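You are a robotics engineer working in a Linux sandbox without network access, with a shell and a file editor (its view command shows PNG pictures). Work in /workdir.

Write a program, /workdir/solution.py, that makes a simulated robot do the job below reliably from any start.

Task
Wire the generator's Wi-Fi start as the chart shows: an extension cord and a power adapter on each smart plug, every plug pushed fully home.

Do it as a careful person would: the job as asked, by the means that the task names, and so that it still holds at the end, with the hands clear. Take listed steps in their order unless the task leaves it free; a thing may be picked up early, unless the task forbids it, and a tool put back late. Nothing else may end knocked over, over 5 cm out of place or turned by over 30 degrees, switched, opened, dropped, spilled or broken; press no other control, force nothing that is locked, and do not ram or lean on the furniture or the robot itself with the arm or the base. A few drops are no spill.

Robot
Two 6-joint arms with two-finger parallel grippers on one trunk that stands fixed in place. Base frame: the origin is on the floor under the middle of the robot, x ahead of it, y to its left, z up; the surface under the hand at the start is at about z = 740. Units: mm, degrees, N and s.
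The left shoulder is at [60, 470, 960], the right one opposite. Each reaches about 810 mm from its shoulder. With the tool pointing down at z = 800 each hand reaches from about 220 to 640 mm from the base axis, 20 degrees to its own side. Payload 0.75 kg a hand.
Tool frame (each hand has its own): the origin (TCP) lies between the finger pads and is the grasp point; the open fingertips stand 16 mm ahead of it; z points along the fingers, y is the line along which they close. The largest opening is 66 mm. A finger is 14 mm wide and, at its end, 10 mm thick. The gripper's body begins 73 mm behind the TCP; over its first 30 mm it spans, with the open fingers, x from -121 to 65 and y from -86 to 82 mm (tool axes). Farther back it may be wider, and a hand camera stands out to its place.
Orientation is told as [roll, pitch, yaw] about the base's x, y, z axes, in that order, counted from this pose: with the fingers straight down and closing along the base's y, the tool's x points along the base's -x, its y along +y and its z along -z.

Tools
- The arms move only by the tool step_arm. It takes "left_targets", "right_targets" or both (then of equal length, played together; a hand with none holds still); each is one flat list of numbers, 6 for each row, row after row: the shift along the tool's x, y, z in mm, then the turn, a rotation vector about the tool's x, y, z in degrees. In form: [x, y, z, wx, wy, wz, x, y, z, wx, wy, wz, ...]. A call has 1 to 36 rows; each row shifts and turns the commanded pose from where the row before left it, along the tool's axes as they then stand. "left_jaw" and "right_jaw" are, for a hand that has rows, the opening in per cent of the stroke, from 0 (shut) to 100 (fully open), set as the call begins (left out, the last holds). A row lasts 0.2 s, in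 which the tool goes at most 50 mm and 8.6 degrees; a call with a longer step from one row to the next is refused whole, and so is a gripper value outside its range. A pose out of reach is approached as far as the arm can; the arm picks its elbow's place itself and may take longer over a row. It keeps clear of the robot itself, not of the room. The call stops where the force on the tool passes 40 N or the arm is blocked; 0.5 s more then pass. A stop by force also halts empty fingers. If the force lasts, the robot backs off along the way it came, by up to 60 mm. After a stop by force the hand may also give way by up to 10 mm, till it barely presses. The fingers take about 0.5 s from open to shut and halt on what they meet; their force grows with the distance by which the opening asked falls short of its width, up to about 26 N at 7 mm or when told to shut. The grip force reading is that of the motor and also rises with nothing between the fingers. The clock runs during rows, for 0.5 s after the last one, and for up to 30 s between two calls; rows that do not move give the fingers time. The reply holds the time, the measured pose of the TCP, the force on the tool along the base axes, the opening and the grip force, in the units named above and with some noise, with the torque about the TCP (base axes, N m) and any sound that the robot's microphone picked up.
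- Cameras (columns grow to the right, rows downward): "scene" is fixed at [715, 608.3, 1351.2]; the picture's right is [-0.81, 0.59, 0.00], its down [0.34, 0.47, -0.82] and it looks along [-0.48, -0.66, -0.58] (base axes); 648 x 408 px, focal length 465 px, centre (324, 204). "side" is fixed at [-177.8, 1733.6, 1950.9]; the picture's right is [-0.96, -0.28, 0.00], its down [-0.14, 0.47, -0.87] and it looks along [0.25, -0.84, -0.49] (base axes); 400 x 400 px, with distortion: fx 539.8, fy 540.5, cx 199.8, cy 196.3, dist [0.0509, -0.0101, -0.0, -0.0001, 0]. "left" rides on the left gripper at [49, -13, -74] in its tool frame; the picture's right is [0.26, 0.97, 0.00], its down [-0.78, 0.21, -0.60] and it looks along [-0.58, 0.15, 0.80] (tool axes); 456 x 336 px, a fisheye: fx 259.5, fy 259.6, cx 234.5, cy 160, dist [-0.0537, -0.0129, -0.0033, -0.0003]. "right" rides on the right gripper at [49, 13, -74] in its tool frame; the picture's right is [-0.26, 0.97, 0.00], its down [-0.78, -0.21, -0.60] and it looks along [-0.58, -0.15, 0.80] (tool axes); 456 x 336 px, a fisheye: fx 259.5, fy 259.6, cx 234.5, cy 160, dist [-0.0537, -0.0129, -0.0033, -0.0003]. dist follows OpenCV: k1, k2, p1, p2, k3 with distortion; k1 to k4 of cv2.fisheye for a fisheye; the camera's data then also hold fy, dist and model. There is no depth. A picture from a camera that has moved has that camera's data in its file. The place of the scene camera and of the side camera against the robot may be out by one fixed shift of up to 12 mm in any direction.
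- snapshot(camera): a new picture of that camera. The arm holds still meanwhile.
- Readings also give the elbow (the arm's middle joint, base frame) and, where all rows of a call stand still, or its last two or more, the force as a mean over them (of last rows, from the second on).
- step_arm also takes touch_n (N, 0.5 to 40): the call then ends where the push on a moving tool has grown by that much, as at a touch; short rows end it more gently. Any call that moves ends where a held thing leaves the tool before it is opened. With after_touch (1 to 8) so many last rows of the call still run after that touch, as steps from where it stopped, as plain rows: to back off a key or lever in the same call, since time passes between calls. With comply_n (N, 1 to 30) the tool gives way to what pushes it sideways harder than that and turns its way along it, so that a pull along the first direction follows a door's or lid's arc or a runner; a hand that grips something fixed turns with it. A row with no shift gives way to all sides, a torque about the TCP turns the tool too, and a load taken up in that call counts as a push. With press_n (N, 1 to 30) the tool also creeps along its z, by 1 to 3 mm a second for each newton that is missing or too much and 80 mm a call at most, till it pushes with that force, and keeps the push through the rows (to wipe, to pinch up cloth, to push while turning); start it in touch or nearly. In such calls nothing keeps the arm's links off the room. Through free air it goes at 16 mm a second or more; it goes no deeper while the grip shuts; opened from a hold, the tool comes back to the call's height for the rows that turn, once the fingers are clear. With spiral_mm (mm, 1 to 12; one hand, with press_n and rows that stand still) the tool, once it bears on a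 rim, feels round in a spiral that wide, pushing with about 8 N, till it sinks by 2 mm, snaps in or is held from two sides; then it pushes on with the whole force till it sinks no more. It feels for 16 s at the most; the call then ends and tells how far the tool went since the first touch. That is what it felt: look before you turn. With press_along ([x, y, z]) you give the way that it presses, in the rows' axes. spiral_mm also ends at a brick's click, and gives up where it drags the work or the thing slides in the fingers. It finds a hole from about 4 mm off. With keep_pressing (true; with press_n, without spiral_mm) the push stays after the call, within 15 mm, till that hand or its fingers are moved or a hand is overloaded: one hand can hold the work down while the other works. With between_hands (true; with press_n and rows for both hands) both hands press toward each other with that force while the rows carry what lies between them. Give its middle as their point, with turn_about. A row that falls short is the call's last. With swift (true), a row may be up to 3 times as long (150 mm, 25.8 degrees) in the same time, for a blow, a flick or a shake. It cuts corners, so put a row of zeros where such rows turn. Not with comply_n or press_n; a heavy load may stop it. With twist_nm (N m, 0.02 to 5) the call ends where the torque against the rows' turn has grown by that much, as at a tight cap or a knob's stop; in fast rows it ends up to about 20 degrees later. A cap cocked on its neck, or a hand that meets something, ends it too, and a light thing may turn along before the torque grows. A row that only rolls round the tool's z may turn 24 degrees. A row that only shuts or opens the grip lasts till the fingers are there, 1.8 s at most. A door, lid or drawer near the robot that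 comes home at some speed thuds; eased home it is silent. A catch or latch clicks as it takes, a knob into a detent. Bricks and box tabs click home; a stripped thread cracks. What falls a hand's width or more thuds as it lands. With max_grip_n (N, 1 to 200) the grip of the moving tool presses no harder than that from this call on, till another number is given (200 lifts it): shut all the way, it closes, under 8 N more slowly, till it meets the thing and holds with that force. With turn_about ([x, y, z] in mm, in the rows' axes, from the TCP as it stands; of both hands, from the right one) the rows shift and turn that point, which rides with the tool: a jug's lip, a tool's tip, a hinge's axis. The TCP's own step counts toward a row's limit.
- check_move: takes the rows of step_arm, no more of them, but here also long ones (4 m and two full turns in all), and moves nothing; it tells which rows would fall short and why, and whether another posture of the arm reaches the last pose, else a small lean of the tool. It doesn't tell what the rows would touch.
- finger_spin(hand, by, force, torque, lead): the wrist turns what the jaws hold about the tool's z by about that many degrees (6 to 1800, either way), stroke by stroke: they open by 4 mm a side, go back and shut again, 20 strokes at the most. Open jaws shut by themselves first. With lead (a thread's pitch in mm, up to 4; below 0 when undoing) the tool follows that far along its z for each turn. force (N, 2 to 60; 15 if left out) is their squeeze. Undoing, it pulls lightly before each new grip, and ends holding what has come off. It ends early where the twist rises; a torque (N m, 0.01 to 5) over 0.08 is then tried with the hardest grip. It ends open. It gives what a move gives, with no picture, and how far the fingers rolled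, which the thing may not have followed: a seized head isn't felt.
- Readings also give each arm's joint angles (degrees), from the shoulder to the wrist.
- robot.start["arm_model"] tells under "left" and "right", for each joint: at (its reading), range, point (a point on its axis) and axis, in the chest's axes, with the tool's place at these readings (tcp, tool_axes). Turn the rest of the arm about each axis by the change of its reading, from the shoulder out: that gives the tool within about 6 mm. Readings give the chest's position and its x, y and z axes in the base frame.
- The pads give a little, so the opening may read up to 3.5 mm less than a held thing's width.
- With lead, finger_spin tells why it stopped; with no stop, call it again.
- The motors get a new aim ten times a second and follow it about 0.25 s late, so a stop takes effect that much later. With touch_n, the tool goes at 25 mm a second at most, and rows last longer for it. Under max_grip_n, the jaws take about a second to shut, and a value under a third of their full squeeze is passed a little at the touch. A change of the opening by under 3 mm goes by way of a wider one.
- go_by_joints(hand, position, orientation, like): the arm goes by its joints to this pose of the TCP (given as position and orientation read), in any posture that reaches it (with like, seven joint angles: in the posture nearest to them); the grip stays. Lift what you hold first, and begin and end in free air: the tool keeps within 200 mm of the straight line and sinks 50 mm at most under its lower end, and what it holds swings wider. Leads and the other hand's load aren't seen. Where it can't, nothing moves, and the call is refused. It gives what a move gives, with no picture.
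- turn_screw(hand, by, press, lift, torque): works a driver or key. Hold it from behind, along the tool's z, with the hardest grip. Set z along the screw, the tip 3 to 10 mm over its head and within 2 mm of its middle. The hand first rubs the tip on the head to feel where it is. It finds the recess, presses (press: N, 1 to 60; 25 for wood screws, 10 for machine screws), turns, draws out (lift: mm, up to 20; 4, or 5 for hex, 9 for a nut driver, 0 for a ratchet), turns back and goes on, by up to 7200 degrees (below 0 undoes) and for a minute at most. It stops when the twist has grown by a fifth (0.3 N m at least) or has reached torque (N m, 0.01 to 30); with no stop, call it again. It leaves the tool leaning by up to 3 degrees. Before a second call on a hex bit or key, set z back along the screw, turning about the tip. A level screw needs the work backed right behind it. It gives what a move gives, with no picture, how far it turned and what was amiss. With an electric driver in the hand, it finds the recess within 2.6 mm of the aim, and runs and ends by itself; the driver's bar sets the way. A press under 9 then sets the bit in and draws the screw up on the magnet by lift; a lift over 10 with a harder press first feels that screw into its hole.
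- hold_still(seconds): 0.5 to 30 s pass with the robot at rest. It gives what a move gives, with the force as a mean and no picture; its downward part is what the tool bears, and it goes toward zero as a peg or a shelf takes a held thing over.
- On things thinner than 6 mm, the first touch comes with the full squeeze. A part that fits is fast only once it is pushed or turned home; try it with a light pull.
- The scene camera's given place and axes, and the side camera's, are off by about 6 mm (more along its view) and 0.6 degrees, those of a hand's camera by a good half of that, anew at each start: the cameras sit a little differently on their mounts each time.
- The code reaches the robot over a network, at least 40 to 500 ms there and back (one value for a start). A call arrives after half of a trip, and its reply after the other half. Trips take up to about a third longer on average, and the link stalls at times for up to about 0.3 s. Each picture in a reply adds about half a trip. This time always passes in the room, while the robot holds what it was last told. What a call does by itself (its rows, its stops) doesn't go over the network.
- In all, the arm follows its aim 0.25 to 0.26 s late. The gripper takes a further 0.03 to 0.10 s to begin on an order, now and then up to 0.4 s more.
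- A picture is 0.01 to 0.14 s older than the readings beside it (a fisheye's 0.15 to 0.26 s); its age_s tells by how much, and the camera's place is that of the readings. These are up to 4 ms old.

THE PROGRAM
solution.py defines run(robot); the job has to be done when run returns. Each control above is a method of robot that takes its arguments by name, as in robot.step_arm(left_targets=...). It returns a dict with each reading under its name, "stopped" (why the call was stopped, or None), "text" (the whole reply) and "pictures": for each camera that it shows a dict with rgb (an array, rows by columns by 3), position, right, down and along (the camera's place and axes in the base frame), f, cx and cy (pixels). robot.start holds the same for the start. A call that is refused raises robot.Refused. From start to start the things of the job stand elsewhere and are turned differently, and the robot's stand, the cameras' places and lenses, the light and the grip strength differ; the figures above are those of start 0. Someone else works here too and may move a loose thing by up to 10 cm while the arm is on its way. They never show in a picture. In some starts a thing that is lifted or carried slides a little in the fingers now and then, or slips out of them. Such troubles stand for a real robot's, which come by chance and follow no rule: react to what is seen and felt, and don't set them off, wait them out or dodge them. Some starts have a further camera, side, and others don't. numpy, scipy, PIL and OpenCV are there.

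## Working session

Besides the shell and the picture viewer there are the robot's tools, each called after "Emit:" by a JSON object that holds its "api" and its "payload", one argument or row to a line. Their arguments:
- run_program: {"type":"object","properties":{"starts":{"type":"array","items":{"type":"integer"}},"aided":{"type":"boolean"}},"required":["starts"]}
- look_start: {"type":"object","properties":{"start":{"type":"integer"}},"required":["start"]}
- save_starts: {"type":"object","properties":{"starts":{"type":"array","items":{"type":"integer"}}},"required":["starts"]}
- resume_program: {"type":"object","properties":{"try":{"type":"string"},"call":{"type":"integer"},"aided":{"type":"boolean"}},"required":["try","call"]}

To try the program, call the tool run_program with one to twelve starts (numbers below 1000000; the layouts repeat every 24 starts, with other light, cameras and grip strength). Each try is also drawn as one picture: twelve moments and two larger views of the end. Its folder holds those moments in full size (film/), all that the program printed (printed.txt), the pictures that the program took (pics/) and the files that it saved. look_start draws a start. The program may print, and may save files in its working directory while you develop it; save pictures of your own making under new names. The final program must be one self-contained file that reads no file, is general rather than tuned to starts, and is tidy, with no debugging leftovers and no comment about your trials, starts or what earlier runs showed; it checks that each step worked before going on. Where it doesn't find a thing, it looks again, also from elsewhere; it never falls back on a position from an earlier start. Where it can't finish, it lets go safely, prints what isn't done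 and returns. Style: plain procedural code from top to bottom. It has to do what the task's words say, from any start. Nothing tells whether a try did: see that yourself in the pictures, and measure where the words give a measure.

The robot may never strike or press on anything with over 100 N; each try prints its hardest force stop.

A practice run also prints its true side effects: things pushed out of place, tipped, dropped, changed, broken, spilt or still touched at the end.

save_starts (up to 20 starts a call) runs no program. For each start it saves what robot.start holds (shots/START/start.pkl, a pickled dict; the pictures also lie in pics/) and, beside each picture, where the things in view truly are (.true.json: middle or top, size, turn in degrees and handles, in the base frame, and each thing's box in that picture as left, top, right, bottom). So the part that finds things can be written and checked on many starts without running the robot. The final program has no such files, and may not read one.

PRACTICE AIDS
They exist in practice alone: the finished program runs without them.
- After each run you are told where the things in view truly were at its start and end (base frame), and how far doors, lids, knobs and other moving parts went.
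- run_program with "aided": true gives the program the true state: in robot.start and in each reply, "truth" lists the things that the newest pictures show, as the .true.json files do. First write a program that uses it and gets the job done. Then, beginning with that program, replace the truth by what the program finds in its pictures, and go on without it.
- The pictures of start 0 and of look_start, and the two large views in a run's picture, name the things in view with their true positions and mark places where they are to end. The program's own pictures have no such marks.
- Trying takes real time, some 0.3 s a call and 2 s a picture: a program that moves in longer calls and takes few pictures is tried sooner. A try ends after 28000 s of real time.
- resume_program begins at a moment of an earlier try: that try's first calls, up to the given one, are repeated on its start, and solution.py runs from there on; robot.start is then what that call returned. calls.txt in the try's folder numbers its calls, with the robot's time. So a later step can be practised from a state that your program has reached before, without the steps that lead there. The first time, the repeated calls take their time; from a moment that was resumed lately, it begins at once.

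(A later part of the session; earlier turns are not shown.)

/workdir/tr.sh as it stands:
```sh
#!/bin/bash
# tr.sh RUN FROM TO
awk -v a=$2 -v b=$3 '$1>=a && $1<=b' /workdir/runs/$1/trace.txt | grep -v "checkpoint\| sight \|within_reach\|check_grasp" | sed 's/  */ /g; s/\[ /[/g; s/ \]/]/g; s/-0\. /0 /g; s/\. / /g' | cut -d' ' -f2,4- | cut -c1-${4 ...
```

View /workdir/runs/044_start237/film.png

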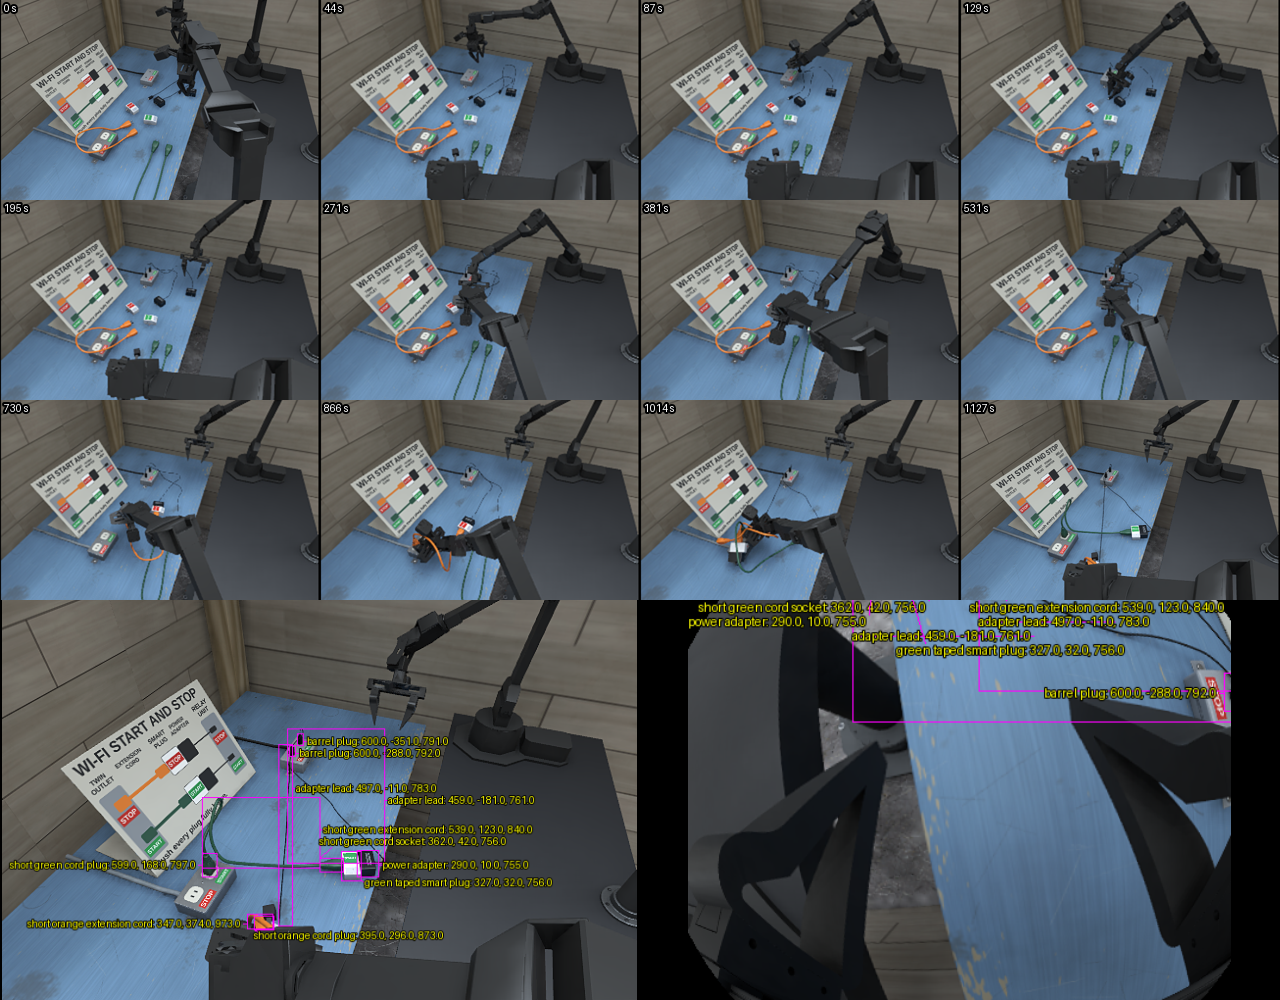

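```bash
cd /workdir && ./tr.sh 044_start237 332 429 170 | grep -v "fit m\|^[0-9]* *l p" | head -120
```

```text
332 let_go left
334 glance left orange plug [543.6 79.7 751.4]
336 park left
337 lay_down right
337 put_down right [448 -51 756.]/88
339 let_go right
341 plug_into_box orange plug outlet STOP
341 park right
342 uncover left orange plug
342 pick left orange plug
342 seek left orange plug
342 find left orange plug
342 glance left orange plug [563.6 47.9 750.5] 0 200
344 rearrange left orange plug 0
344 fetch orange plug  0 left
344 park right
344 take left orange plug G((-14, 0) f0 s0 t24) False
347 run_up miss [0.9 2.4 0.5 -0.4 0.5 0.3]
349 run_up miss [0.5 -0.6 0.7 0 0.1 -0.]
351 before shutting: miss (base) [0.2 0.6 -0.6] F [0 -0.9 1.4]
353 opening 25.5
353 put_down left [546 40 750.]/-64
355 let_go left
357 seek left orange plug
357 find left orange plug
357 glance left orange plug [540.5 51.2 749.9] 0 200
359 take left orange plug G((-14, 0) f0 s0 t35) True
362 run_up miss [-0.3 1.5 -0.1 0 -0.6 -0.]
364 before shutting: miss (base) [0.5 -2.4 1.6] F [-0.9 1.1 1.9]
366 opening 29.4
367 pads [-13.1 0 -0.6] lean 35
368 insert left outlet [0 31 0.]/180
369 pads [-13 0.1 -0.5] lean 35
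371 pair [0.71, 0.72] dX [2.3 0.1 1.4 0.4 -0.1 0.2] slip [0 0 0 0 0.1 0.1]
371 tips [-4.4 2.3 6.5] ang [0.4 -1.4 0.9]
371 enter left outlet [0 31 0.]/180 [598 199 780.]/-0
372 run_up miss [4.4 -1.7 -1.2 0.5 0.9 -0.3]
373 pair [0.72, 0.72] dX [0.2 0.1 0 0 -0.1 -0.1] slip [0 0 0 0 -0.1 0.1]
373 tips [-0.5 1.3 5.7] ang [0.2 -1.1 0.4]
374 run_up miss [1.6 -0.4 0.2 0.1 0.5 0.1]
375 pair [0.72, 0.72] dX [-0.1 0.1 -0.1 0.1 -0.2 0.] slip [0 0 0 0 -0.2 0.1]
375 tips [-0.4 0.3 2.1] ang [0.2 -0.7 -0.]
376 run_up miss [1.2 -0.9 0.6 -0.1 0.1 -0.1]
377 pair [0.73, 0.72] dX [0.1 0 0.1 0 -0.1 0.] slip [0 0 0 0 -0.1 0.]
377 tips [-0.3 0.8 1.6] ang [-0.1 -0.2 0.]
379 pair [0.71, 0.73] dX [-0.1 -0.1 -0.1 0 0 -0.1] slip [0 0 0 0 0.1 0.]
379 tips [-0.3 1.4 -0.4] ang [-0.3 0.4 0.4]
379 slide left [598 230 780.]/43 .
381 pair [0.71, 0.73] dX [0.4 -0.2 0.3 -0.4 -0.9 0.1] slip [-0.1 -0.1 0.1 0 -1 -0.4]
381 tips [-0.1 0.4 1.] ang [0.2 -0.3 0.2]
381 slide left [598 230 780.]/78 .
383 pair [0.73, 0.73] dX [0.1 -0.1 0 -0.3 -0.6 -0.] slip [0 -0.1 0.1 0 -0.6 -0.3]
383 tips [-0.1 0.9 0.8] ang [-0.2 -0.8 0.1]
383 slide left [598 230 780.]/65 .
385 pair [0.76, 0.73] dX [0.7 -0.4 -0.2 -0.3 -1 0.] slip [-0.4 -0.2 0.2 0 -1 -0.3]
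385 tips [-0.2 0.7 2.5] ang [-0.4 -1.3 0.1]
385 slide left [598 230 780.]/77 .
387 pair [0.71, 0.7] dX [0.4 -0.4 0 -0.4 -1 -0.1] slip [-0.3 -0.3 0.2 0 -1 -0.4]
387 tips [0.5 -0.2 -2.7] ang [-1 -2.3 0.1]
387 slide left [598 230 780.]/60 .
389 pair [0.7, 0.72] dX [0.2 -0.2 -0.2 -0.1 -0.2 0.1] slip [-0.1 -0.1 0.1 0 -0.2 -0.1]
389 tips [-0.2 0.4 1.4] ang [-0.8 -2.4 -0.1]
389 slide left [598 230 780.]/56 .
391 pair [0.73, 0.7] dX [0.2 0.3 0.1 -0.1 -0.1 -0.] slip [0 0 0.1 0 -0.2 -0.1]
391 tips [0.3 -0.4 -2.3] ang [-1.3 -2.5 0.2]
391 slide left [598 230 780.]/65 .
393 pair [0.71, 0.72] dX [0.1 -0.4 0.2 0 0 0.] slip [0 0 0.1 0 0 0.]
393 tips [-0.1 -0.1 -0.3] ang [-1.1 -2.2 0.3]
393 slide left [598 230 780.]/71 .
395 pair [0.69, 0.7] dX [0.6 -0.1 -0.2 -0.2 -0.5 0.] slip [0 -0.1 0.1 0 -0.4 -0.2]
395 tips [0.4 -0.1 -2.8] ang [-1.6 -2.5 0.6]
397 pads [-12.4 0 -2.1] lean 28
399 pair [0.63, 0.73] dX [2.2 0.4 1.7 0.3 0.1 0.3] slip [0 0 0 0 0.1 0.]
399 tips [-5.3 -0.9 1.2] ang [0.2 -0.1 -0.1]
399 enter left outlet [0 31 0.]/180 [598 199 780.]/0
400 run_up miss [-0.5 0.2 1.6 -0.1 0.4 0.1]
401 pair [0.66, 0.73] dX [-0.3 0 0.1 -0.1 0.2 -0.2] slip [0 0 0 0 0.2 0.]
401 tips [-3.1 -0.2 -0.5] ang [-0.3 -0.2 -0.2]
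402 run_up miss [1 -0.5 0 0 0.1 0.2]
403 pair [0.67, 0.73] dX [0.2 0.1 -0.1 0.1 0 0.1] slip [0 0 0 0 0 0.]
403 tips [-1 0.4 1.7] ang [0.2 -0.1 -0.1]
405 pair [0.68, 0.74] dX [0 -0.1 0.1 0 -0.2 -0.1] slip [0 0 0 0 -0.1 0.]
405 tips [1.2 -0.1 -0.5] ang [-0.2 0.4 0.1]
405 slide left [598 230 780.]/72 .
407 pair [0.73, 0.71] dX [0 0.1 -0.1 0.2 0.3 0.2] slip [0 0 -0.1 0 0.4 0.1]
407 tips [3.6 0 -0.2] ang [0 1.2 0.3]
407 push left outlet [0 31 0.]/180 [598 199 780.]/0 30
417 pair [0.85, 0.5] dX [1.3 1.2 -1.3 0.6 0 0.1] slip [-0.1 0 0 0 0 0.1]
417 tips [10.7 1.7 0.9] ang [-0.1 0.2 0.8]
417 push left outlet [0 31 0.]/180 [599 200 779.]/0 42
422 TEXT ['heard: snap']
423 let_go left
425 plug_into_box green plug outlet START
425 park right
425 uncover left green plug
425 find left red smart plug
425 glance left red smart plug [443.7 -75 755.5] 0 200
426 TEXT ['the left wrist leant on something, up to 12 N', 'stopped in row 35 (left hand): the arm was blocked; the commanded pose is now the measured one']
426 TROUBLE stopped in row 35 (left hand): the arm was blocked; the commanded pose is now the measured one
426 recover
427 TEXT ['the left wrist leant on something, up to 6 N']
427 park right
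427 park left
428 TEXT ['the left wrist leant on something, up to 5 N', 'stopped in row 17 (left hand): the force on the tool passed its limit at 48 N (the readings are from after the 
428 TROUBLE stopped in row 17 (left hand): the force on the tool passed its limit at 48 N (the readings are from after the stop); the commanded pose is now the measured o
428 park left
429 TEXT ['stopped in row 4 (left hand): the force on the tool passed its limit at 46 N (the readings are from after the stop); the commanded pose is now the measured one
429 TROUBLE stopped in row 4 (left hand): the force on the tool passed its limit at 46 N (the readings are from after the stop); the commanded pose is now the measured on
429 park left
```

```bash
cd /workdir && cat src/i_insert.py src/j_run.py
```

```text
# ---------------------------------------------------------------- plugging in
# A seat is the held thing's pose in its host's axes once it is home. The host is a box, or is held by the other hand.
# The link is the host's pose as the cameras measured it, in the axes of the hand that holds it or else of the base.

def holders(host):
    return [hand for hand in SIDE if ARMS[hand]['holds'] == host]


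def anchor(host):
    return next((tool_now(hand) for hand in holders(host)), np.eye(4))


def prong_length(hand):
    return max(solid[:, 0].max() for solid, _ in SHAPES[kind_of(ARMS[hand]['holds'])]['solids'])


def prong_tips(hand, home):
    """How deep the prongs are in, and how far off the middle."""
    return carry(inverse(home) @ held_pose(hand), (prong_length(hand), 0, 0))


def backed_off(hand, home, gap):
    """The tool's pose with the held thing this far short of home."""
    return home @ pose((-gap, 0, 0)) @ inverse(ARMS[hand]['grasp'])


def measure(hand, host, link, unsure=False):
    """Looks at the held thing and its host together; renews the grasps and returns the link."""
    hands = [hand] + holders(host)
    views = [look(looker) for looker in hands]
    shapes = [held_shape(hand, host), shape_of(host)]
    if host in FIXTURES:
        bare = max(carry(inverse(link), held_pose(hand)[:3, 3])[2], .5)
        shapes[0]['solids'] = [(np.minimum(solid, (bare, 99, 99)), mix) for solid, mix in shapes[0]['solids']]
    priors = ([inverse(held_pose(hand)) @ anchor(host) @ link]
              + [inverse(ARMS[looker]['mount']) @ ARMS[looker]['grasp'] for looker in hands])
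    shifts = [(0, 0, 0), *(4 * np.eye(3)), *(-4 * np.eye(3))]
    starts = [pose(shift) @ priors[0] for shift in (shifts if unsure else shifts[:1])]
    if unsure and host in FIXTURES:
        found = refine(views[0], shapes[1], link, 28, (4, 4, 4, 2, 2, 2), covering=covers(shapes[0], priors[1]))
        starts = [inverse(priors[1]) @ found['T']]
    slips = [firmness((1, 1, 1, 2, 2, 2))] * 2
    if host in FIXTURES:
        slips = [firmness((.3, .3, .3, .3, 2, .3), inverse(ARMS[hand]['grasp']) @ PIVOT)]
    stiffness = block_diag(firmness((4, 3, 3, 1.5, 1.5, 1.5)), *slips)
    poses, matches = max((fit_pair(views, shapes, [start] + priors[1:], priors, stiffness) for start in starts),
                         key=lambda result: sum(result[1][1::2]))
    for looker, T in zip(hands, poses[1:]):
        ARMS[looker]['grasp'] = ARMS[looker]['mount'] @ T
    link = inverse(anchor(host)) @ held_pose(hand) @ poses[0]
    astray = any(length(link[:3, 3] - ARMS[holder]['grasp'][:3, 3]) > 10 for holder in holders(host))
    if astray or min(matches[::2]) < .3 or max(matches[1::2]) < (.35 if unsure else .25):
        raise Trouble(f'the {ARMS[hand]["holds"]} is not seen at the {host}')
    return link


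def bearing(hand, joints, change, home, force):
    """The aim at which the joints, turning on by a change, push along the prongs with a force."""
    return aim_for(hand, joints, np.clip(change / .03, -1, 1)) + give(hand, home[:3, 3], force * home[:3, 0])


def line_up(hand, host, seat, link):
    """Brings the prongs just before their holes; over a box a little beyond, since they skid back as they touch."""
    aside = np.array((0, 1.1 * (host in FIXTURES)))
    for attempt in range(8):
        home = anchor(host) @ link @ seat @ pose((0, *aside))
        run_up(hand, backed_off(hand, home, prong_length(hand) + (1.8 if attempt else 3.5)), home[:3, 0], attempt)
        link = measure(hand, host, link)
        home = anchor(host) @ link @ seat
        if length(prong_tips(hand, home)[1:] - aside) < 1 and length(angles(inverse(home) @ held_pose(hand))) < 3:
            break
    return link


def slide(hand, home, spot):
    """Slides the prongs over the face under a light push, past a spot and back to it, and there pushes harder."""
    toward = spot - prong_tips(hand, home)[1:]
    shifts = [(1, *(toward + 2.7 * toward / length(toward))), (1, *toward), (2, *toward)]
    path = [joints_now(hand)]
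    for shift in shifts:
        path.append(solve_near(hand, pose(home[:3, :3] @ shift) @ tool_now(hand), path[-1]))
    drive({hand: [bearing(hand, q, q - before, home, force)
                  for before, q, force in zip(path, path[1:], (4, 4, 10)) for _ in range(2)]}, pace=3)


def enter(hand, host, seat, link):
    """Slips the prongs into their holes with little force, feeling to and fro if they miss.
    Returns the link if they are in."""
    link = line_up(hand, host, seat, link)
    home = anchor(host) @ link @ seat
    aims = onward(hand, pose(home[:3, 0] * (2 - prong_tips(hand, home)[0])) @ tool_now(hand))
    drive({hand: aims + [aims[-1] + give(hand, home[:3, 3], 5 * home[:3, 0])]}, pace=1.5)
    for spot in ((0, .6), (.3, .8), (.3, 3.5), (.3, -2), (1.3, 3), (-1, -1.5), (-1.3, 2), (1.3, -1), None):
        link = measure(hand, host, link)
        home = anchor(host) @ link @ seat
        if prong_tips(hand, home)[0] > 2.3:
            return link
        if spot:
            slide(hand, home, spot)
    return None


def push(hand, host, seat, link, most):
    """Pushes along the prongs, harder step by step, until they snap home."""
    braced = {holder: joints_now(holder) for holder in holders(host)}
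    for force in (6, *range(12, most + 1, 3)):
        home = anchor(host) @ link @ seat
        gap = prong_length(hand) - prong_tips(hand, home)[0]
        if 'snap' in HEARD or gap < -4 or max(length(force_now(either)) for either in SIDE) > 33:
            break
        q, beyond = (solve(hand, backed_off(hand, home, gap - way)) for way in (1, 2))
        aims = {holder: [bearing(holder, joints, 0, home, -force)] for holder, joints in braced.items()}
        drive({**aims, hand: [bearing(hand, q, beyond - q, home, force)]}, pace=2.5)


def push_home(hand, host, seat, link):
    """Pushes until the held thing is heard or seen to be home, easing off and lining it up anew in between.
    Tells whether it is in at all."""
    name = ARMS[hand]['holds']
    LOOSE.add(name)
    gaps = []
    for most in (30, 42, 48, 48):
        attempt_to(push, hand, host, seat, link, most)
        attempt_to(relax, [hand] + holders(host))
        if 'snap' not in HEARD:
            with suppress(Trouble):
                link = measure(hand, host, link)
                gaps.append(prong_length(hand) - prong_tips(hand, anchor(host) @ link @ seat)[0])
        if 'snap' in HEARD or len(gaps) > 2 and max(gaps[-2:]) < 1.3:
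            LOOSE.discard(name)
            break
        if gaps and gaps[-1] > prong_length(hand) - 3:
            return False
    return True


def insert(hand, host, seat):
    """From just before its host, puts the held thing in. If it does not go in, draws it back and begins anew."""
    for _ in range(3):
        for holder in [hand] + holders(host):
            check_grasp(holder, host)
        link = next((ARMS[holder]['grasp'] for holder in holders(host)), PLACES[host])
        near = backed_off(hand, anchor(host) @ link @ seat, prong_length(hand) + 9)
        go_straight(hand, near)
        if length(tool_now(hand)[:3, 3] - near[:3, 3]) > 22:
            raise Trouble(f'something is in the way at the {host}')
        HEARD.discard('snap')
        with suppress(Trouble):
            link = enter(hand, host, seat, measure(hand, host, link, True))
            if link is not None and push_home(hand, host, seat, link):
                return
        go_straight(hand, pose(-22 * held_pose(hand)[:3, 0]) @ tool_now(hand), pace=6)
    raise Trouble(f'the {ARMS[hand]["holds"]} does not enter the {host}')


def box_seat(hand, box, label):
    """Of the ways in which the held thing fits a box's socket, the one that the hand takes most freely."""
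    room, points = obstacles(), hand_points(round(opening_now(hand)) + 12)
    rolls = range(0, 360, 15 if box == 'relay' else 180)
    seats = [pose((0, SOCKET_GAP * (1 if label == 'STOP' else -1), 0), turn((0, 0, roll)) @ turn((0, 90, 0)))
             for roll in rolls]

    def freedom(seat):
        poses = [backed_off(hand, PLACES[box] @ seat, gap) for gap in (9, 45)]
        return ease(hand, poses, points, room) + min(slack(solve(hand, T)) for T in poses) / 100

    seat = max(seats, key=freedom)
    if freedom(seat) < 0:
        raise Trouble(f'the hand cannot reach {label} on the {box}')
    return seat


def leave_in_box(hand, box, seat):
    arm = ARMS[hand]
    SEATS[arm['holds']] = box, seat
    RELEASES[arm['holds']] = tool_now(hand), {key: arm[key] for key in ('holds', 'grasp', 'hold')}
    note_place(box, PLACES[box])
    let_go(hand)


def uncover(hand, name):
    """A cord that is in the outlet may have dragged its smart plug up to this plug or across its cord.
    Lays that smart plug farther back."""
    for smart in [host for socket, (host, _) in SEATS.items()
                  if 'socket' in socket and twin(socket) in SEATS]:
        find(hand, smart)
        find(hand, name)
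        x, y, _ = PLACES[name][:3, 3]
        if PLACES[smart][0, 3] < x + 65 and y < PLACES['outlet'][1, 3]:
            fetch(SIDE, smart, lambda T: T[0, 3] > min(x + 90, 520) and abs(heading(T) - 90) < 35, 8, hand)


def plug_into_box(name, box, label):
    hand = FIXTURES[box]
    park(OTHER[hand])
    if name in CORD_PLUGS and not attempt_to(uncover, hand, name):
        recover()
    pick(hand, name)
    seat = box_seat(hand, box, label)
    travel(hand, backed_off(hand, PLACES[box] @ seat, 40), pace=25)
    insert(hand, box, seat)
    leave_in_box(hand, box, seat)


def check_plug(name):
    """Takes hold of a plug in a box again, and pushes it home if it has come up. If it is gone, so is its seat."""
    (box, seat), (T, holding) = SEATS[name], RELEASES[name]
    hand = FIXTURES[box]
    park(OTHER[hand])
    travel(hand, T @ pose((0, 0, -45)), **jaw(hand, holding['hold'].width + 16))
    go_straight(hand, T, pace=8)
    grip(hand, 0)
    del SEATS[name]
    if opening_now(hand) < holding['hold'].width * .6:
        raise Trouble(f'the {name} has come out of the {box}')
    ARMS[hand].update(holding)
    HEARD.discard('snap')
    link, depth = held_pose(hand) @ inverse(seat), 0
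    with suppress(Trouble):
        check_grasp(hand, box)
        link = measure(hand, box, PLACES[box], True)
        depth = prong_tips(hand, link @ seat)[0]
    if name in LOOSE or depth < prong_length(hand) - 1:
        push_home(hand, box, seat, link)
    if name in LOOSE:
        raise Trouble(f'the {name} does not go home')
    leave_in_box(hand, box, seat)


def meeting(host, seat):
    """The seat, or its upside down twin, and the tools' poses for joining what the hands hold.
    They meet low and close to where the host lay, so that a cord keeps its shape. A socket that has to be
    rolled is rolled down toward its cord's other strand; the other way, that strand would flip across."""
    def tools(place, roll, seat):
        T = place @ pose(rotation=(roll, 0, 0))
        return {'left': T @ inverse(ARMS['left']['grasp'] @ seat), 'right': T @ inverse(ARMS['right']['grasp'])}

    def awkward(choice):
        poses = tools(np.eye(4), *choice)
        return max(T[2, 2] for T in poses.values()) + .2 * side * poses['left'][2, 1]

    side = sum(np.sign(carry(inverse(tool_now('left')), PLACES[plug][:3, 3])[1]) for plug in loose_twins(host))
    roll, seat = min(product(range(0, 360, 45), (seat, seat @ pose(rotation=(180, 0, 0)))), key=awkward)
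    room, points = obstacles(), {hand: laden_points(hand) for hand in SIDE}
    near = PLACES[host] @ seat @ pose((-35, 0, 0))
    shifts = range(-180, 181, 30)
    places = sorted(product(shifts, shifts, (0, 20, 40, 70, 100), range(54, 127, 12)),
                    key=lambda place: length((place[0], place[1], 2 * place[2], 2.5 * (place[3] - heading(near)))))
    for least in (.7, .1):
        for x, y, z, yaw in places:
            poses = tools(pose((near[0, 3] + x, near[1, 3] + y, BENCH + 50 + z), (0, 0, yaw)), roll, seat)
            away = pose(turn((0, 0, yaw)) @ (-40, 0, 0)) @ poses['right']
            if (tethered(ARMS['right']['holds'], poses['right'] @ ARMS['right']['grasp'])
                    and all(twist(hand, T) < CORDED_TWIST for hand, T in poses.items())
                    and ease('right', [poses['right'], away], points['right'], room, 10) > least
                    and ease('left', [poses['left']], points['left'], room, 10) > least):
                return seat, poses['left'], away
    raise Trouble('the hands have no room to meet')


def stand_by(other):
    """Lifts the right hand just clear of where the left has to go. Farther back it would run over its lead."""
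    x, y, _ = tool_now('right')[:3, 3]
    edge = carry(other, hand_points(STROKE))[:, 1].min()
    travel('right', leaning((np.clip(x, 330, 500), min(y, edge - 90), BENCH + 80), 90, 35), pace=25)


def join(host, facing, name, seat):
    """Plugs a thing, with the right hand, into a host in the left, and lays both down by the smart plug.
    If it is not seen where a cord's plug has got to meanwhile, the place is chosen from how the cord lay before."""
    park('right')
    grasp = within_reach('left', host, facing)
    park('left')
    pick('right', name)
    stand_by(grasp_pose(host, PLACES[host], grasp))
    pick('left', host, facing)
    seat, left, right = meeting(host, seat)
    travel('left', left, pace=25)
    relax(['left'])
    travel('right', right, pace=25)
    insert('right', host, seat)
    if family(host) == 'smart plug':
        keeper, SEATS[name] = 'left', (host, seat)
    else:
        keeper, SEATS[host] = 'right', (name, inverse(seat))
    let_go(OTHER[keeper])
    place = held_pose(keeper)
    if keeper == 'right' and not glance('left', twin(host), PLACES[twin(host)][:3, 3], distance=230):
        place = PLACES[host] @ seat
    park(OTHER[keeper])
    note_place(ARMS[keeper]['holds'], place)
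    lay_down(keeper)


# ---------------------------------------------------------------- the job

PATIENCE = 3000  # seconds after which no further step is begun


def free_hand(hand):
    """Draws a hand back, lays down what it still holds and takes it clear."""
    if ARMS[hand]['holds'] in set(PLACES) - set(SEATS) and opening_now(hand) > 6:
        go_straight(hand, pose(-25 * held_pose(hand)[:3, 0]) @ tool_now(hand))
        lay_down(hand)
    elif ARMS[hand]['holds'] or tool_now(hand)[2, 3] < BENCH + 80:
        let_go(hand)
    park(hand)


def recover():
    attempt_to(relax, SIDE)
    for hand in ('right', 'left'):
        if not any(attempt_to(free_hand, hand) for _ in range(3)):
            attempt_to(let_go, hand)


def check_plugs():
    """Goes over the loose plugs in the boxes; over all of them if one was heard to come out."""
    doubtful = [name for name in RELEASES if name in SEATS and (name in LOOSE or 'pop' in HEARD)]
    HEARD.discard('pop')
    for name in doubtful:
        if not attempt_to(check_plug, name):
            recover()


def run(robot):
    if not survey(begin(robot)):
        print('Nothing is wired: not all parts were found.')
        return
    jobs = {f'{label} barrel': (plug_into_box, f'{label} barrel', 'relay', label) for label in ('START', 'STOP')}
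    chains = [('START', 'green', 'green smart plug'), ('STOP', 'orange', 'red smart plug')]
    for label, colour, smart in chains:
        jobs[f'{label} adapter'] = (join, smart, 180, f'{label} adapter', pose((-37.1, 0, 0)))
        jobs[f'{colour} socket'] = (join, f'{colour} socket', 0, smart, pose(rotation=(0, 0, 180)))
    for label, colour, _ in chains[::-1]:
        jobs[f'{colour} plug'] = (plug_into_box, f'{colour} plug', 'outlet', label)
    for in_order in (True, True, False, False):
        for number, (name, (job, *arguments)) in enumerate(jobs.items()):
            if in_order and name in CORD_PLUGS and not set(list(jobs)[:number]) <= set(SEATS):
                break
            for setbacks in (SNAGS, FUMBLES, TRIED, LAID):
                setbacks.clear()
            for _ in range(3):
                if name not in SEATS and ROBOT['reply']['time'] < PATIENCE and not attempt_to(job, *arguments):
                    recover()
        check_plugs()
    recover()
    missing = [name for name in jobs if name not in SEATS or (LOOSE & {name, SEATS[name][0]})]
    print('Not plugged in: ' + ', '.join(missing) + '.' if missing else 'Everything is plugged in.')
```

```bash
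cd /workdir && cat src/h_handle.py
```

```text
# ---------------------------------------------------------------- picking up and putting down

# The fingers lean toward the thing's x axis turned by facing and swing; the pads meet it at point, where it is
# width across; the fingertips stay above the bench by clear; the wrist is wound up by no more than twist.
Grasp = namedtuple('Grasp', 'point width facing swing tilt clear cost twist', defaults=[360])
PIVOT = pose((0, 0, 8))  # where the pads pinch, in the tool's axes
CORDED_TWIST = 50  # a wrist wound farther would have to swing a cord the long way round
CORD_END = (25.8, 20.5)  # the opening of fingers that are shut across its width and across its height
PADS = {'cord': ((-14, 0), 26.6, 2.), 'barrel': ((-12, 0), 12.6, 1.5),
        'smart plug': ((-18.5, 5.1), 61.7, 3.), 'adapter': ((-18, 0), 55.4, 3.)}


def working_grasps(name, facing=0):
    """The grasps that leave a thing's mating face free and in the camera's sight."""
    point, width, clear = PADS[family(name)]
    swings = {'barrel': (0, 5, -5, 10, -10, 20, -20), 'cord': (0, 4, -4, 9, -9, 15, -15)}.get(family(name), (0,))
    corded = any(family(other) != 'smart plug' for other, _ in members(name))
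    most = CORDED_TWIST if corded else 360
    costs = (0, .3, .05, .3, .75) if name in CORD_PLUGS or 'barrel' in name else (0, .15, .15, .4, .45)
    return [Grasp(point, width, facing, swing, tilt, clear, abs(swing) * width / 300 + cost, most)
            for tilt, cost in zip((35, 32, 39, 43, 29.5), costs) for swing in swings]


def next_grasps(name):
    """The hand and the plainest grasp for a loose thing's next joint, if it has one to make."""
    joined = [family(other) for other, _ in members(name)]
    if joined[0] == 'smart plug':
        takers = [('left', 180)] if 'adapter' not in joined else [('right', 0)] if 'cord' not in joined else []
    else:
        takers = [('left' if joined[0] == 'cord' else 'right', 0)]
    return [(hand, working_grasps(name, facing)[0]) for hand, facing in takers]


def carrying_grasps(name, by_cord=False):
    """The grasps that serve just to move a thing: also above a cord that lies beside it, by its tail, its prongs
    or the socket on them, or across its faces. Or else those by its cord."""
    point, width, clear = PADS[family(name)]
    holds = {'cord': [(point, width, 0, 3, 0), (point, width, 0, 9, .15), ((-40, 0), 17, 0, 3, .3)]
             + [((-6, y), width, 0, 6, .4) for y in (-3, 3)],
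             'barrel': [(point, width, 0, clear, 0)],
             'smart plug': [(point, width, 0, 9, 0), ((-18.5, 22), 37.1, 90, 9, .1), ((-18.5, -19), 37.1, 90, 9, .2)],
             'adapter': [(point, width, 0, 9, 0)] + [((-18, y), 35.9, 90, 9, .2) for y in (-20, 20)]}[family(name)]
    if by_cord:
        holds = [((x, 0), 8, 0, 1.5, -x / 150) for x in (-70, -95, -120, -145) if family(name) == 'cord']
    grasps = [Grasp(point, width, facing + flip, swing, tilt, clear, cost + abs(tilt) / 150 + abs(swing) / 40)
              for point, width, facing, clear, cost in holds if not facing or len(members(name)) == 1
              for flip in (0, 180) for swing in ((0, 12, -12) if width < 40 else (0,))
              for tilt in (0, 12, -12, 24, -24, 35, -35, -43, -50)]
    if not by_cord and cord_ends(name) and 'socket' not in name:
        holds = [((13, 0), 14, 3, .7)] if name in CORD_PLUGS else [((17, 0), 26.6, 9, .7), ((40, 0), 17, 7, 1.1)]
        grasps += [Grasp(point, width, facing, 0, tilt, clear, cost) for point, width, clear, cost in holds
                   for facing, tilt in ((180, 24), (180, 35), (0, -24), (0, -35), (0, -43))]
    return [grasp for grasp in grasps if in_sight(name, grasp)]


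def in_sight(name, grasp):
    """Whether the camera sees the thing well from just above a grasp."""
    camera = hovering(grasp_pose(name, np.eye(4), grasp), 25) @ MOUNTS['left']
    _, down, along = middle(SHAPES[kind_of(name)], inverse(camera))
    return abs(down) < .6 * along


def grasp_opening(grasp):
    spare = 20 if grasp.facing % 180 or grasp.point[0] < -50 else 11
    return min(round(grasp.width + spare + abs(grasp.swing) / 4), STROKE)


def grasp_pose(name, T, grasp):
    """The tool's pose for a grasp on a thing that lies at T."""
    up = T[:3, 2] * np.sign(T[2, 2]) if family(name) in ('smart plug', 'adapter') else np.array((0, 0, 1.))
    side = np.cross(up, T[:3, 0]) / length(np.cross(up, T[:3, 0]))
    frame = pose(carry(T, (*grasp.point, 0)), np.c_[T[:3, 0], side, np.cross(T[:3, 0], side)])
    tilt = np.radians(grasp.tilt)
    reach = (SHAPES[kind_of(name)]['rest'] - grasp.clear - 7 * abs(np.sin(tilt))) / np.cos(tilt)
    return frame @ leaning((0, 0, 0), grasp.facing + grasp.swing, grasp.tilt) @ pose((0, 0, reach - 16))


def downward(T):
    """The way to come down to a grasp so that the camera keeps the thing in sight."""
    way = T[:3, :3] @ (-.574, 0, .819) - (0, 0, 1)
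    return way / length(way)


def hovering(T, height):
    return pose(height * downward(T) / downward(T)[2]) @ T


def grasp_ease(hand, name, T, grasp, room):
    goal = grasp_pose(name, T, grasp)
    if twist(hand, goal) > grasp.twist:
        return -1
    return ease(hand, [goal, hovering(goal, 25), hovering(goal, 50)], hand_points(grasp_opening(grasp)), room, floor=-6)


def best_grasps(hands, name, grasps, room, least):
    """The hands and grasps that can take a thing where it lies with the least ease given, the best first."""
    rated = [(grasp.cost - freedom + FUMBLES.count((hand, name, grasp.point, grasp.facing)), hand, grasp)
             for hand in hands for grasp in grasps
             for freedom in [grasp_ease(hand, name, PLACES[name], grasp, room)] if freedom > least]
    return [(hand, grasp) for _, hand, grasp in sorted(rated)]


def places_near(name, T, turns):
    """Flat poses for a thing round about a pose, each with how far off it is, the nearest first."""
    shifts = np.arange(-200, 201, 20)
    shape = SHAPES[kind_of(name)]
    centre = middle(shape, np.eye(4)) * (1, 1, 0)
    x, y, _ = carry(T, centre)
    for way, dx, dy, yaw in sorted((np.hypot(dx, dy) + abs(yaw), dx, dy, yaw)
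                                   for dx, dy, yaw in product(shifts, shifts, turns)):
        place = pose((x + dx, y + dy, BENCH + shape['rest']), (0, 0, heading(T) + yaw)) @ pose(-centre)
        if EDGES['near'] < x + dx < 580 and -420 < y + dy < 330 and tethered(name, place):
            yield way, place


def settled(name, T, grasp):
    """Where a thing comes to rest that is moved to T. A cord springs its end round toward the line from its bend."""
    if family(name) != 'cord':
        return T
    was = heading(PLACES[name])
    aside = (turn((0, 0, -was)) @ (T[:3, 3] - PLACES[name][:3, 3]))[1]
    spring = wrap(was + np.degrees(np.arctan(aside / BEND)) - heading(T)) * (.55 if grasp.point[0] > -20 else .9)
    return T @ pose((-40, 0, 0), (0, 0, spring)) @ pose((40, 0, 0))


def graspable(hand, name, grasps, without=()):
    """A test of places, from 0 to 1: could the hand take the thing there, even if its cord springs it round a bit?"""
    room = obstacles([name, *without])
    springs = (0, 12, -12) if family(name) in ('cord', 'barrel') else (0,)

    def able(T, yaw, least):
        return any(grasp_ease(hand, name, T @ pose(rotation=(0, 0, yaw)), grasp, room) > least for grasp in grasps)

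    return lambda T: able(T, 0, .5) and np.mean([able(T, yaw, .1) for yaw in springs])


def out_of_the_way(name, other, grasp):
    """A test of places: would the thing there leave room for a grasp on another?"""
    solids = np.array([walls(carry(T, solid)) for member, T in members(name)
                       for solid in [bounds(kind_of(member))] + [brick(*TRAIL)] * (family(member) == 'cord')])
    points = hand_points(grasp_opening(grasp))
    return lambda T: outside(carry(inverse(T) @ grasp_pose(other, towed(other, name, T), grasp), points), solids) > 8


def towing(name, plug):
    """A test of places for a smart plug on a cord: could the cord's plug then be taken?"""
    hand, grasp = next_grasps(plug)[0]
    aside, within = out_of_the_way(name, plug, grasp), graspable(hand, plug, [grasp], [name])
    return lambda T: aside(T) and within(towed(plug, name, T))


def repeats(name, T):
    return sum(other == name and length(point - T[:3, 3]) < 45 for other, point in LAID)


def loose_others(name):
    """The other things that are not plugged in, the nearest first."""
    return sorted((other for other in PLACES if ' ' in other and other != name and other not in SEATS),
                  key=lambda other: length(PLACES[other][:3, 3] - PLACES[name][:3, 3]))


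def free_place(hand, name, grasp, suits):
    """The nearest place that passes a test, where a hand can lay a thing clear of others.
    Places are shunned that spoil a grasp to come or a cord's shape, or from which it had to be moved again."""
    room, body = obstacles([name]), load_points(name)
    tows = {plug: towing(name, plug) for plug in loose_twins(name) if family(name) == 'smart plug'}
    wishes = [out_of_the_way(name, other, later) for other in loose_others(name) for taker, later in next_grasps(other)
              if other not in tows and grasp_ease(taker, other, PLACES[other], later, obstacles([name, other])) > .15]
    start = twist(hand, tool_now(hand) if ARMS[hand]['holds'] else grasp_pose(name, PLACES[name], grasp))
    turns = (0, 15, -15, 30, -30, 60, -60) + ((45, -45) if cord_ends(name) else (90, -90, 135, -135, 180))
    hanging = max(overhang(name, PLACES[name]) + 10, 40)
    best, least = None, np.inf
    for way, T in places_near(name, PLACES[name], turns):
        if way > least:
            break
        rest = settled(name, T, grasp)
        placed = np.vstack([carry(T, body), carry(rest, body)])
        gap = clearance(placed, room)
        cost = way + 4 * max(30 - gap, 0) + 100 * repeats(name, T) + dragging(name, T) + 300 * crosses(name, rest)
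        if (gap > 8 and cost < least and placed[:, 0].min() > EDGES['near'] + 7 and overhang(name, rest) < hanging
                and suits(rest) and grasp_ease(hand, name, T, grasp, room) > .15
                and abs(twist(hand, grasp_pose(name, T, grasp)) - start) < 200):
            cost += (200 * (1 - suits(rest)) + 120 * sum(1 - test(rest) for test in tows.values())
                     + 70 * sum(not wish(rest) for wish in wishes))
            if cost < least:
                best, least = T, cost
    return best


def sight(hand, name, radius, least):
    """Looks at a thing from close by and notes where it lies."""
    view, shape = look(hand), shape_of(name)
    round_shape = family(name) in ('cord', 'barrel')
    turns = [(roll, 0, yaw) for yaw in ((-8, 0, 8) if radius > 10 else (0,))
             for roll in ((0, 90) if family(name) == 'cord' and radius > 10 else (0,))]
    found = refine(view, shape, PLACES[name], radius, (6, 6, 4, 10, 5, 6) if round_shape else (6, 6, 3, 2, 3, 6), turns)
    if found['match'] < (least if colour_share(view, shape, found['T']) > .5 else .75):
        raise Trouble(f'the {name} is not where it was')
    note_place(name, grounded(shape, found))


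def fall_short(hand, goal):
    """How far a hand has stopped from its goal. If it has met something on the way down, it stops pressing on it."""
    short = tool_now(hand)[:3, 3] - goal[:3, 3]
    if short[2] > 2.5:
        relax([hand])
    return short


def take(hand, name, grasp, working):
    """Comes down on a thing, guided by the camera, shuts the fingers and lifts it."""
    def goal():
        return grasp_pose(name, PLACES[name], grasp)

    height = 2 * SHAPES[kind_of(name)]['rest'] - grasp.clear + 4
    room_to_err = np.clip((grasp_opening(grasp) - grasp.width) / 6, .8, 2)
    travel(hand, hovering(goal(), height + 30), **jaw(hand, grasp_opening(grasp)))
    sight(hand, name, 30, .47 if working else .4)
    for attempt in range(8):
        run_up(hand, hovering(goal(), height), downward(goal()), attempt)
        sight(hand, name, 6, .47 if working else .4)
        miss = offset(inverse(hovering(goal(), height)) @ tool_now(hand))
        if abs(miss[1]) < room_to_err and length(miss[:3]) < 3 and length(miss[3:]) < 3:
            break
    else:
        raise Trouble(f'the hand does not settle over the {name}')
    for _ in range(2):
        drive({hand: onward(hand, goal())}, pace=8)
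        if tool_now(hand)[2, 3] < goal()[2, 3] + 2.5 or force_now(hand)[2] > 7:
            break
    short = fall_short(hand, goal())
    tips = carry(tool_now(hand), [(0, side * (opening_now(hand) / 2 + 2), 18) for side in (1, -1)])
    if length(short) < 13:
        grip(hand, 0)
    over, under = (10, grasp.width / 2) if not working else (10, 8.5) if family(name) == 'cord' else (3.5, 4)
    blocked = length(short) >= 13 or opening_now(hand) > grasp.width + over
    if blocked or short[2] > 4.5:
        SNAGS.extend(tips)
    if blocked:
        raise Trouble(f'something is in the way at the {name}')
    grasp = grasp._replace(swing=0, clear=grasp.clear + max(short[2] - 1, 0))
    flat = pose((0, 0, 0), (0 if PLACES[name][2, 2] > 0 or family(name) != 'smart plug' else 180, 0, 0))
    inside = inverse(grasp_pose(name, flat, grasp)) @ flat
    if opening_now(hand) < grasp.width - under:
        raise Trouble(f'the fingers did not shut squarely on the {name}')
    ARMS[hand].update(holds=name, grasp=inside, hold=grasp)
    for end, _ in cord_ends(name):
        CORDS.pop(end.split()[0], None)
    go_straight(hand, hovering(tool_now(hand), 30))


def held_pose(hand):
    return tool_now(hand) @ ARMS[hand]['grasp']


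def held_shape(hand, host=None):
    """The shape of what a hand holds. Over a box its prongs look dark instead of bright."""
    shape = shape_of(ARMS[hand]['holds'])
    return {**shape, 'solids': [(solid, 'black' if mix == 'white' and host in FIXTURES else mix)
                                for solid, mix in shape['solids']]}


def likely_rolls(hand):
    """The turns about its own axis that would make a held cord's end as wide as the fingers stand apart."""
    grasp, rolls = ARMS[hand]['grasp'], np.arange(-90, 90, 10)
    widths = abs(np.c_[np.cos(np.radians(rolls)), np.sin(np.radians(rolls))]) @ CORD_END
    misses = abs(widths - opening_now(hand)) + 2 * (rolls % 90 > 0)
    now = np.degrees(np.arctan2(grasp[1, 2], grasp[1, 1]))
    return (now - rolls[misses < misses.min() + 1.2] + 90) % 180 - 90


def check_grasp(hand, host=None):
    """Measures how the thing sits in the fingers, where it may have slid, pivoted or rolled, and that it sits well.
    At the host it has been measured before, and is taken to have shifted only if that fits better."""
    arm, view, shape = ARMS[hand], look(hand), held_shape(hand, host)
    corded = family(arm['holds']) == 'cord'
    pivots, rolls = (range(-12, 13, 3), likely_rolls(hand)) if corded else ([0], [0])
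    guesses = [tool_now(hand) @ PIVOT @ pose(rotation=(0, angle, 0)) @ inverse(PIVOT) @ arm['grasp']
               @ pose(rotation=(roll, 0, 0)) for angle in pivots for roll in rolls]
    found = max((refine(view, shape, T, 16, (4, 4, 4, 2, 2, 2)) for T in guesses), key=lambda found: found['match'])
    if host and min(map(abs, rolls)) < 7:
        steady = refine(view, shape, held_pose(hand), 0, (2, 2, 1, 1, 1, 1))
        found = steady if steady['match'] > found['match'] - (.025 if corded else .08) else found
    if found['match'] < (.3 if host else .5):
        raise Trouble(f'the {arm["holds"]} is not seen in the fingers')
    arm['grasp'] = arm['mount'] @ found['T']
    usual = (*arm['hold'].point, 4 * (family(arm['holds']) == 'barrel'))
    along, *across = (inverse(arm['grasp']) @ PIVOT)[:3, 3] - usual
    lean = np.degrees(np.arcsin(abs(arm['grasp'][2, 0])))
    if abs(along) > 7 or length(across) > 6 or not (22 < lean < 62 if host in FIXTURES else 25 < lean < 52):
        raise Trouble(f'the {arm["holds"]} has shifted in the fingers')
    if opening_now(hand) > np.ptp(carry(arm['grasp'], bounds(kind_of(arm['holds'])))[:, 1]) + 3:
        raise Trouble(f'something is caught beside the {arm["holds"]}')


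def let_go(hand):
    """Opens the fingers and draws the hand back."""
    arm = ARMS[hand]
    if arm['holds'] and arm['holds'] not in SEATS:
        note_place(arm['holds'], held_pose(hand))
    arm['holds'] = None
    grip(hand, opening_now(hand) + 12)
    T = tool_now(hand)
    go_straight(hand, raised(T @ pose((0, 0, -25)), 25))


def put_down(hand, T):
    arm = ARMS[hand]
    goal = grasp_pose(arm['holds'], T, arm['hold'])
    travel(hand, hovering(goal, 25), pace=25)
    go_straight(hand, goal, pace=8)
    fall_short(hand, goal)
    PLACES.update({end: towed(end, arm['holds'], T) for end in loose_twins(arm['holds'])})
    let_go(hand)


def lay_down(hand):
    """Puts what the hand holds on a free place near where it was last noted;
    a smart plug where it can be taken for its next joint."""
    name, grasp = ARMS[hand]['holds'], ARMS[hand]['hold']
    tests = [graspable(taker, name, [later]) for taker, later in next_grasps(name) if family(name) == 'smart plug']
    for suits in tests + [lambda T: True]:
        place = free_place(hand, name, grasp, suits)
        if place is not None:
            return put_down(hand, place)
    raise Trouble(f'there is no room for the {name}')


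def fetch(movers, name, suits, shrink, seen_by=None, by_cord=False):
    """Moves a thing, with one of the given hands, to a place that passes a test; tells whether there was a way.
    If a closer look shows that the thing lies otherwise than thought, it is left for a new plan."""
    grasps = carrying_grasps(name, by_cord)
    for mover, grasp in best_grasps(movers, name, grasps, obstacles([name], shrink=shrink), 0)[:12:2]:
        place = free_place(mover, name, grasp, lambda T: not crosses(name, T) and suits(T))
        if place is not None:
            park(OTHER[mover])
            if mover != seen_by:
                seek(mover, name)
            if grasp_ease(mover, name, PLACES[name], grasp, obstacles([name], shrink=10)) > -.2:
                FUMBLES.append((mover, name, grasp.point, grasp.facing))
                take(mover, name, grasp, False)
                put_down(mover, place)
                FUMBLES.pop()
                LAID.append((name, place[:3, 3]))
            if mover != seen_by:
                park(mover)
            return True
    return False


def tow(name, shrink):
    """Moves the smart plug on a cord so that the cord's plug comes within reach; tells whether it could."""
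    return any(fetch(SIDE, host, towing(host, name), shrink) for host in loose_others(name)
               if family(host) == 'smart plug' and name in loose_twins(host))


def hand_over(hand, name):
    """If this hand cannot even lift a thing, has the other lay it where it can."""
    grasps = carrying_grasps(name)
    plain = [grasp for grasp in grasps if grasp.tilt in (0, 35) and grasp.cost < .25]
    return (not best_grasps([hand], name, grasps, obstacles([name], shrink=8), 0)
            and fetch([OTHER[hand]], name, graspable(hand, name, plain), 8))


def make_way(hands, name, grasps, shrink):
    """Moves aside a loose neighbour that keeps the hands from these grasps on a thing; tells whether it could."""
    for other in [other for other in loose_others(name)[:3] if shrink or name not in loose_twins(other)]:
        for _, grasp in best_grasps(hands, name, grasps, obstacles([name, other]), .15)[:1]:
            aside = out_of_the_way(other, name, grasp)
            if not aside(PLACES[other]) and fetch(SIDE, other, aside, shrink):
                return True
    return False


def bring_closer(hand, name, facing):
    """Moves a thing at least part of the way to where a hand works best; tells whether it could."""
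    def awkward(T):
        return length(T[:2, 3] - (410, 90 * SIDE[hand])) + 2 * abs(wrap(heading(T) + facing + 100 * SIDE[hand]))

    return fetch(SIDE, name, lambda T: awkward(T) < awkward(PLACES[name]) - 70, 8, hand)


def make_room(name):
    """Moves a near neighbour well away from a thing; tells whether it could."""
    def away(T):
        return length(T[:3, 3] - PLACES[name][:3, 3])

    return any(fetch(SIDE, other, lambda T: away(T) > max(away(PLACES[other]) + 70, 200), 8)
               for other in loose_others(name)[:3] if away(PLACES[other]) < 220)


def unbury(name):
    """Moves a smart plug well aside, since it may lie on a thing that is not to be seen."""
    smart = min((other for other in loose_others(name) if family(other) == 'smart plug'),
                key=lambda other: length(PLACES[other][:3, 3] - PLACES[name][:3, 3]) + 90 * TRIED.count((name, other)))
    TRIED.append((name, smart))
    LAID.append((smart, PLACES[smart][:3, 3]))
    return any(fetch(SIDE, smart, lambda T: abs(T[axis, 3] - PLACES[smart][axis, 3]) > 75, 8) for axis in (0, 1))


def seek(hand, name):
    """Finds a thing, if need be under a smart plug."""
    if not attempt_to(find, hand, name):
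        if family(name) == 'smart plug' or any(arm['holds'] for arm in ARMS.values()) or not unbury(name):
            raise Trouble(f'the {name} is lost')
        find(hand, name)


def rearrange(hand, name, facing):
    """Moves a thing or a neighbour so that a hand may get at it; tells whether it could.
    The safest ways come first, but fall back each time they have been tried."""
    working, carrying = working_grasps(name, facing), carrying_grasps(name)
    within = graspable(hand, name, working[:1])
    ways = [(fetch, SIDE, name, within, 0, hand), (make_way, [hand], name, working, 0),
            (fetch, SIDE, name, within, 8, hand), (tow, name, 0), (tow, name, 8),
            (make_way, SIDE, name, carrying, 8), (hand_over, hand, name),
            (fetch, SIDE, name, within, 0, hand, True), (bring_closer, hand, name, facing), (make_room, name)]
    for number in sorted(range(len(ways)), key=lambda number: number + 1.6 * TRIED.count((name, number))):
        TRIED.append((name, number))
        if ways[number][0](*ways[number][1:]):
            return True
        TRIED.pop()
    return False


def within_reach(hand, name, facing=0):
    """Finds a thing and rearranges until a working grasp is possible, if need be a tight one; returns that grasp.
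    From a place where it has failed twice, the thing is moved in any case."""
    grasps = working_grasps(name, facing)
    busy = [other for other in SIDE if ARMS[other]['holds']]
    for moves in range(7):
        seek(hand, name)
        choices = best_grasps([hand], name, grasps, obstacles([name], busy), 0 if moves or busy else .15)
        if not choices and family(name) == 'cord':
            choices = best_grasps([hand], name, grasps, obstacles([name], busy, 6), .15)
        hopeful = choices and (moves or repeats(name, PLACES[name]) < 2)
        if hopeful or busy or moves == 6 or not rearrange(hand, name, facing):
            break
    choices = choices or best_grasps([hand], name, grasps, obstacles([name], busy, 8), 0)
    if not choices:
        raise Trouble(f'the {name} is out of reach')
    return choices[0][1]


def pick(hand, name, facing=0):
    """Takes a thing for a joint."""
    grasp = within_reach(hand, name, facing)
    LAID.append((name, PLACES[name][:3, 3]))
    take(hand, name, grasp, True)
    check_grasp(hand)
    LAID.pop()
```

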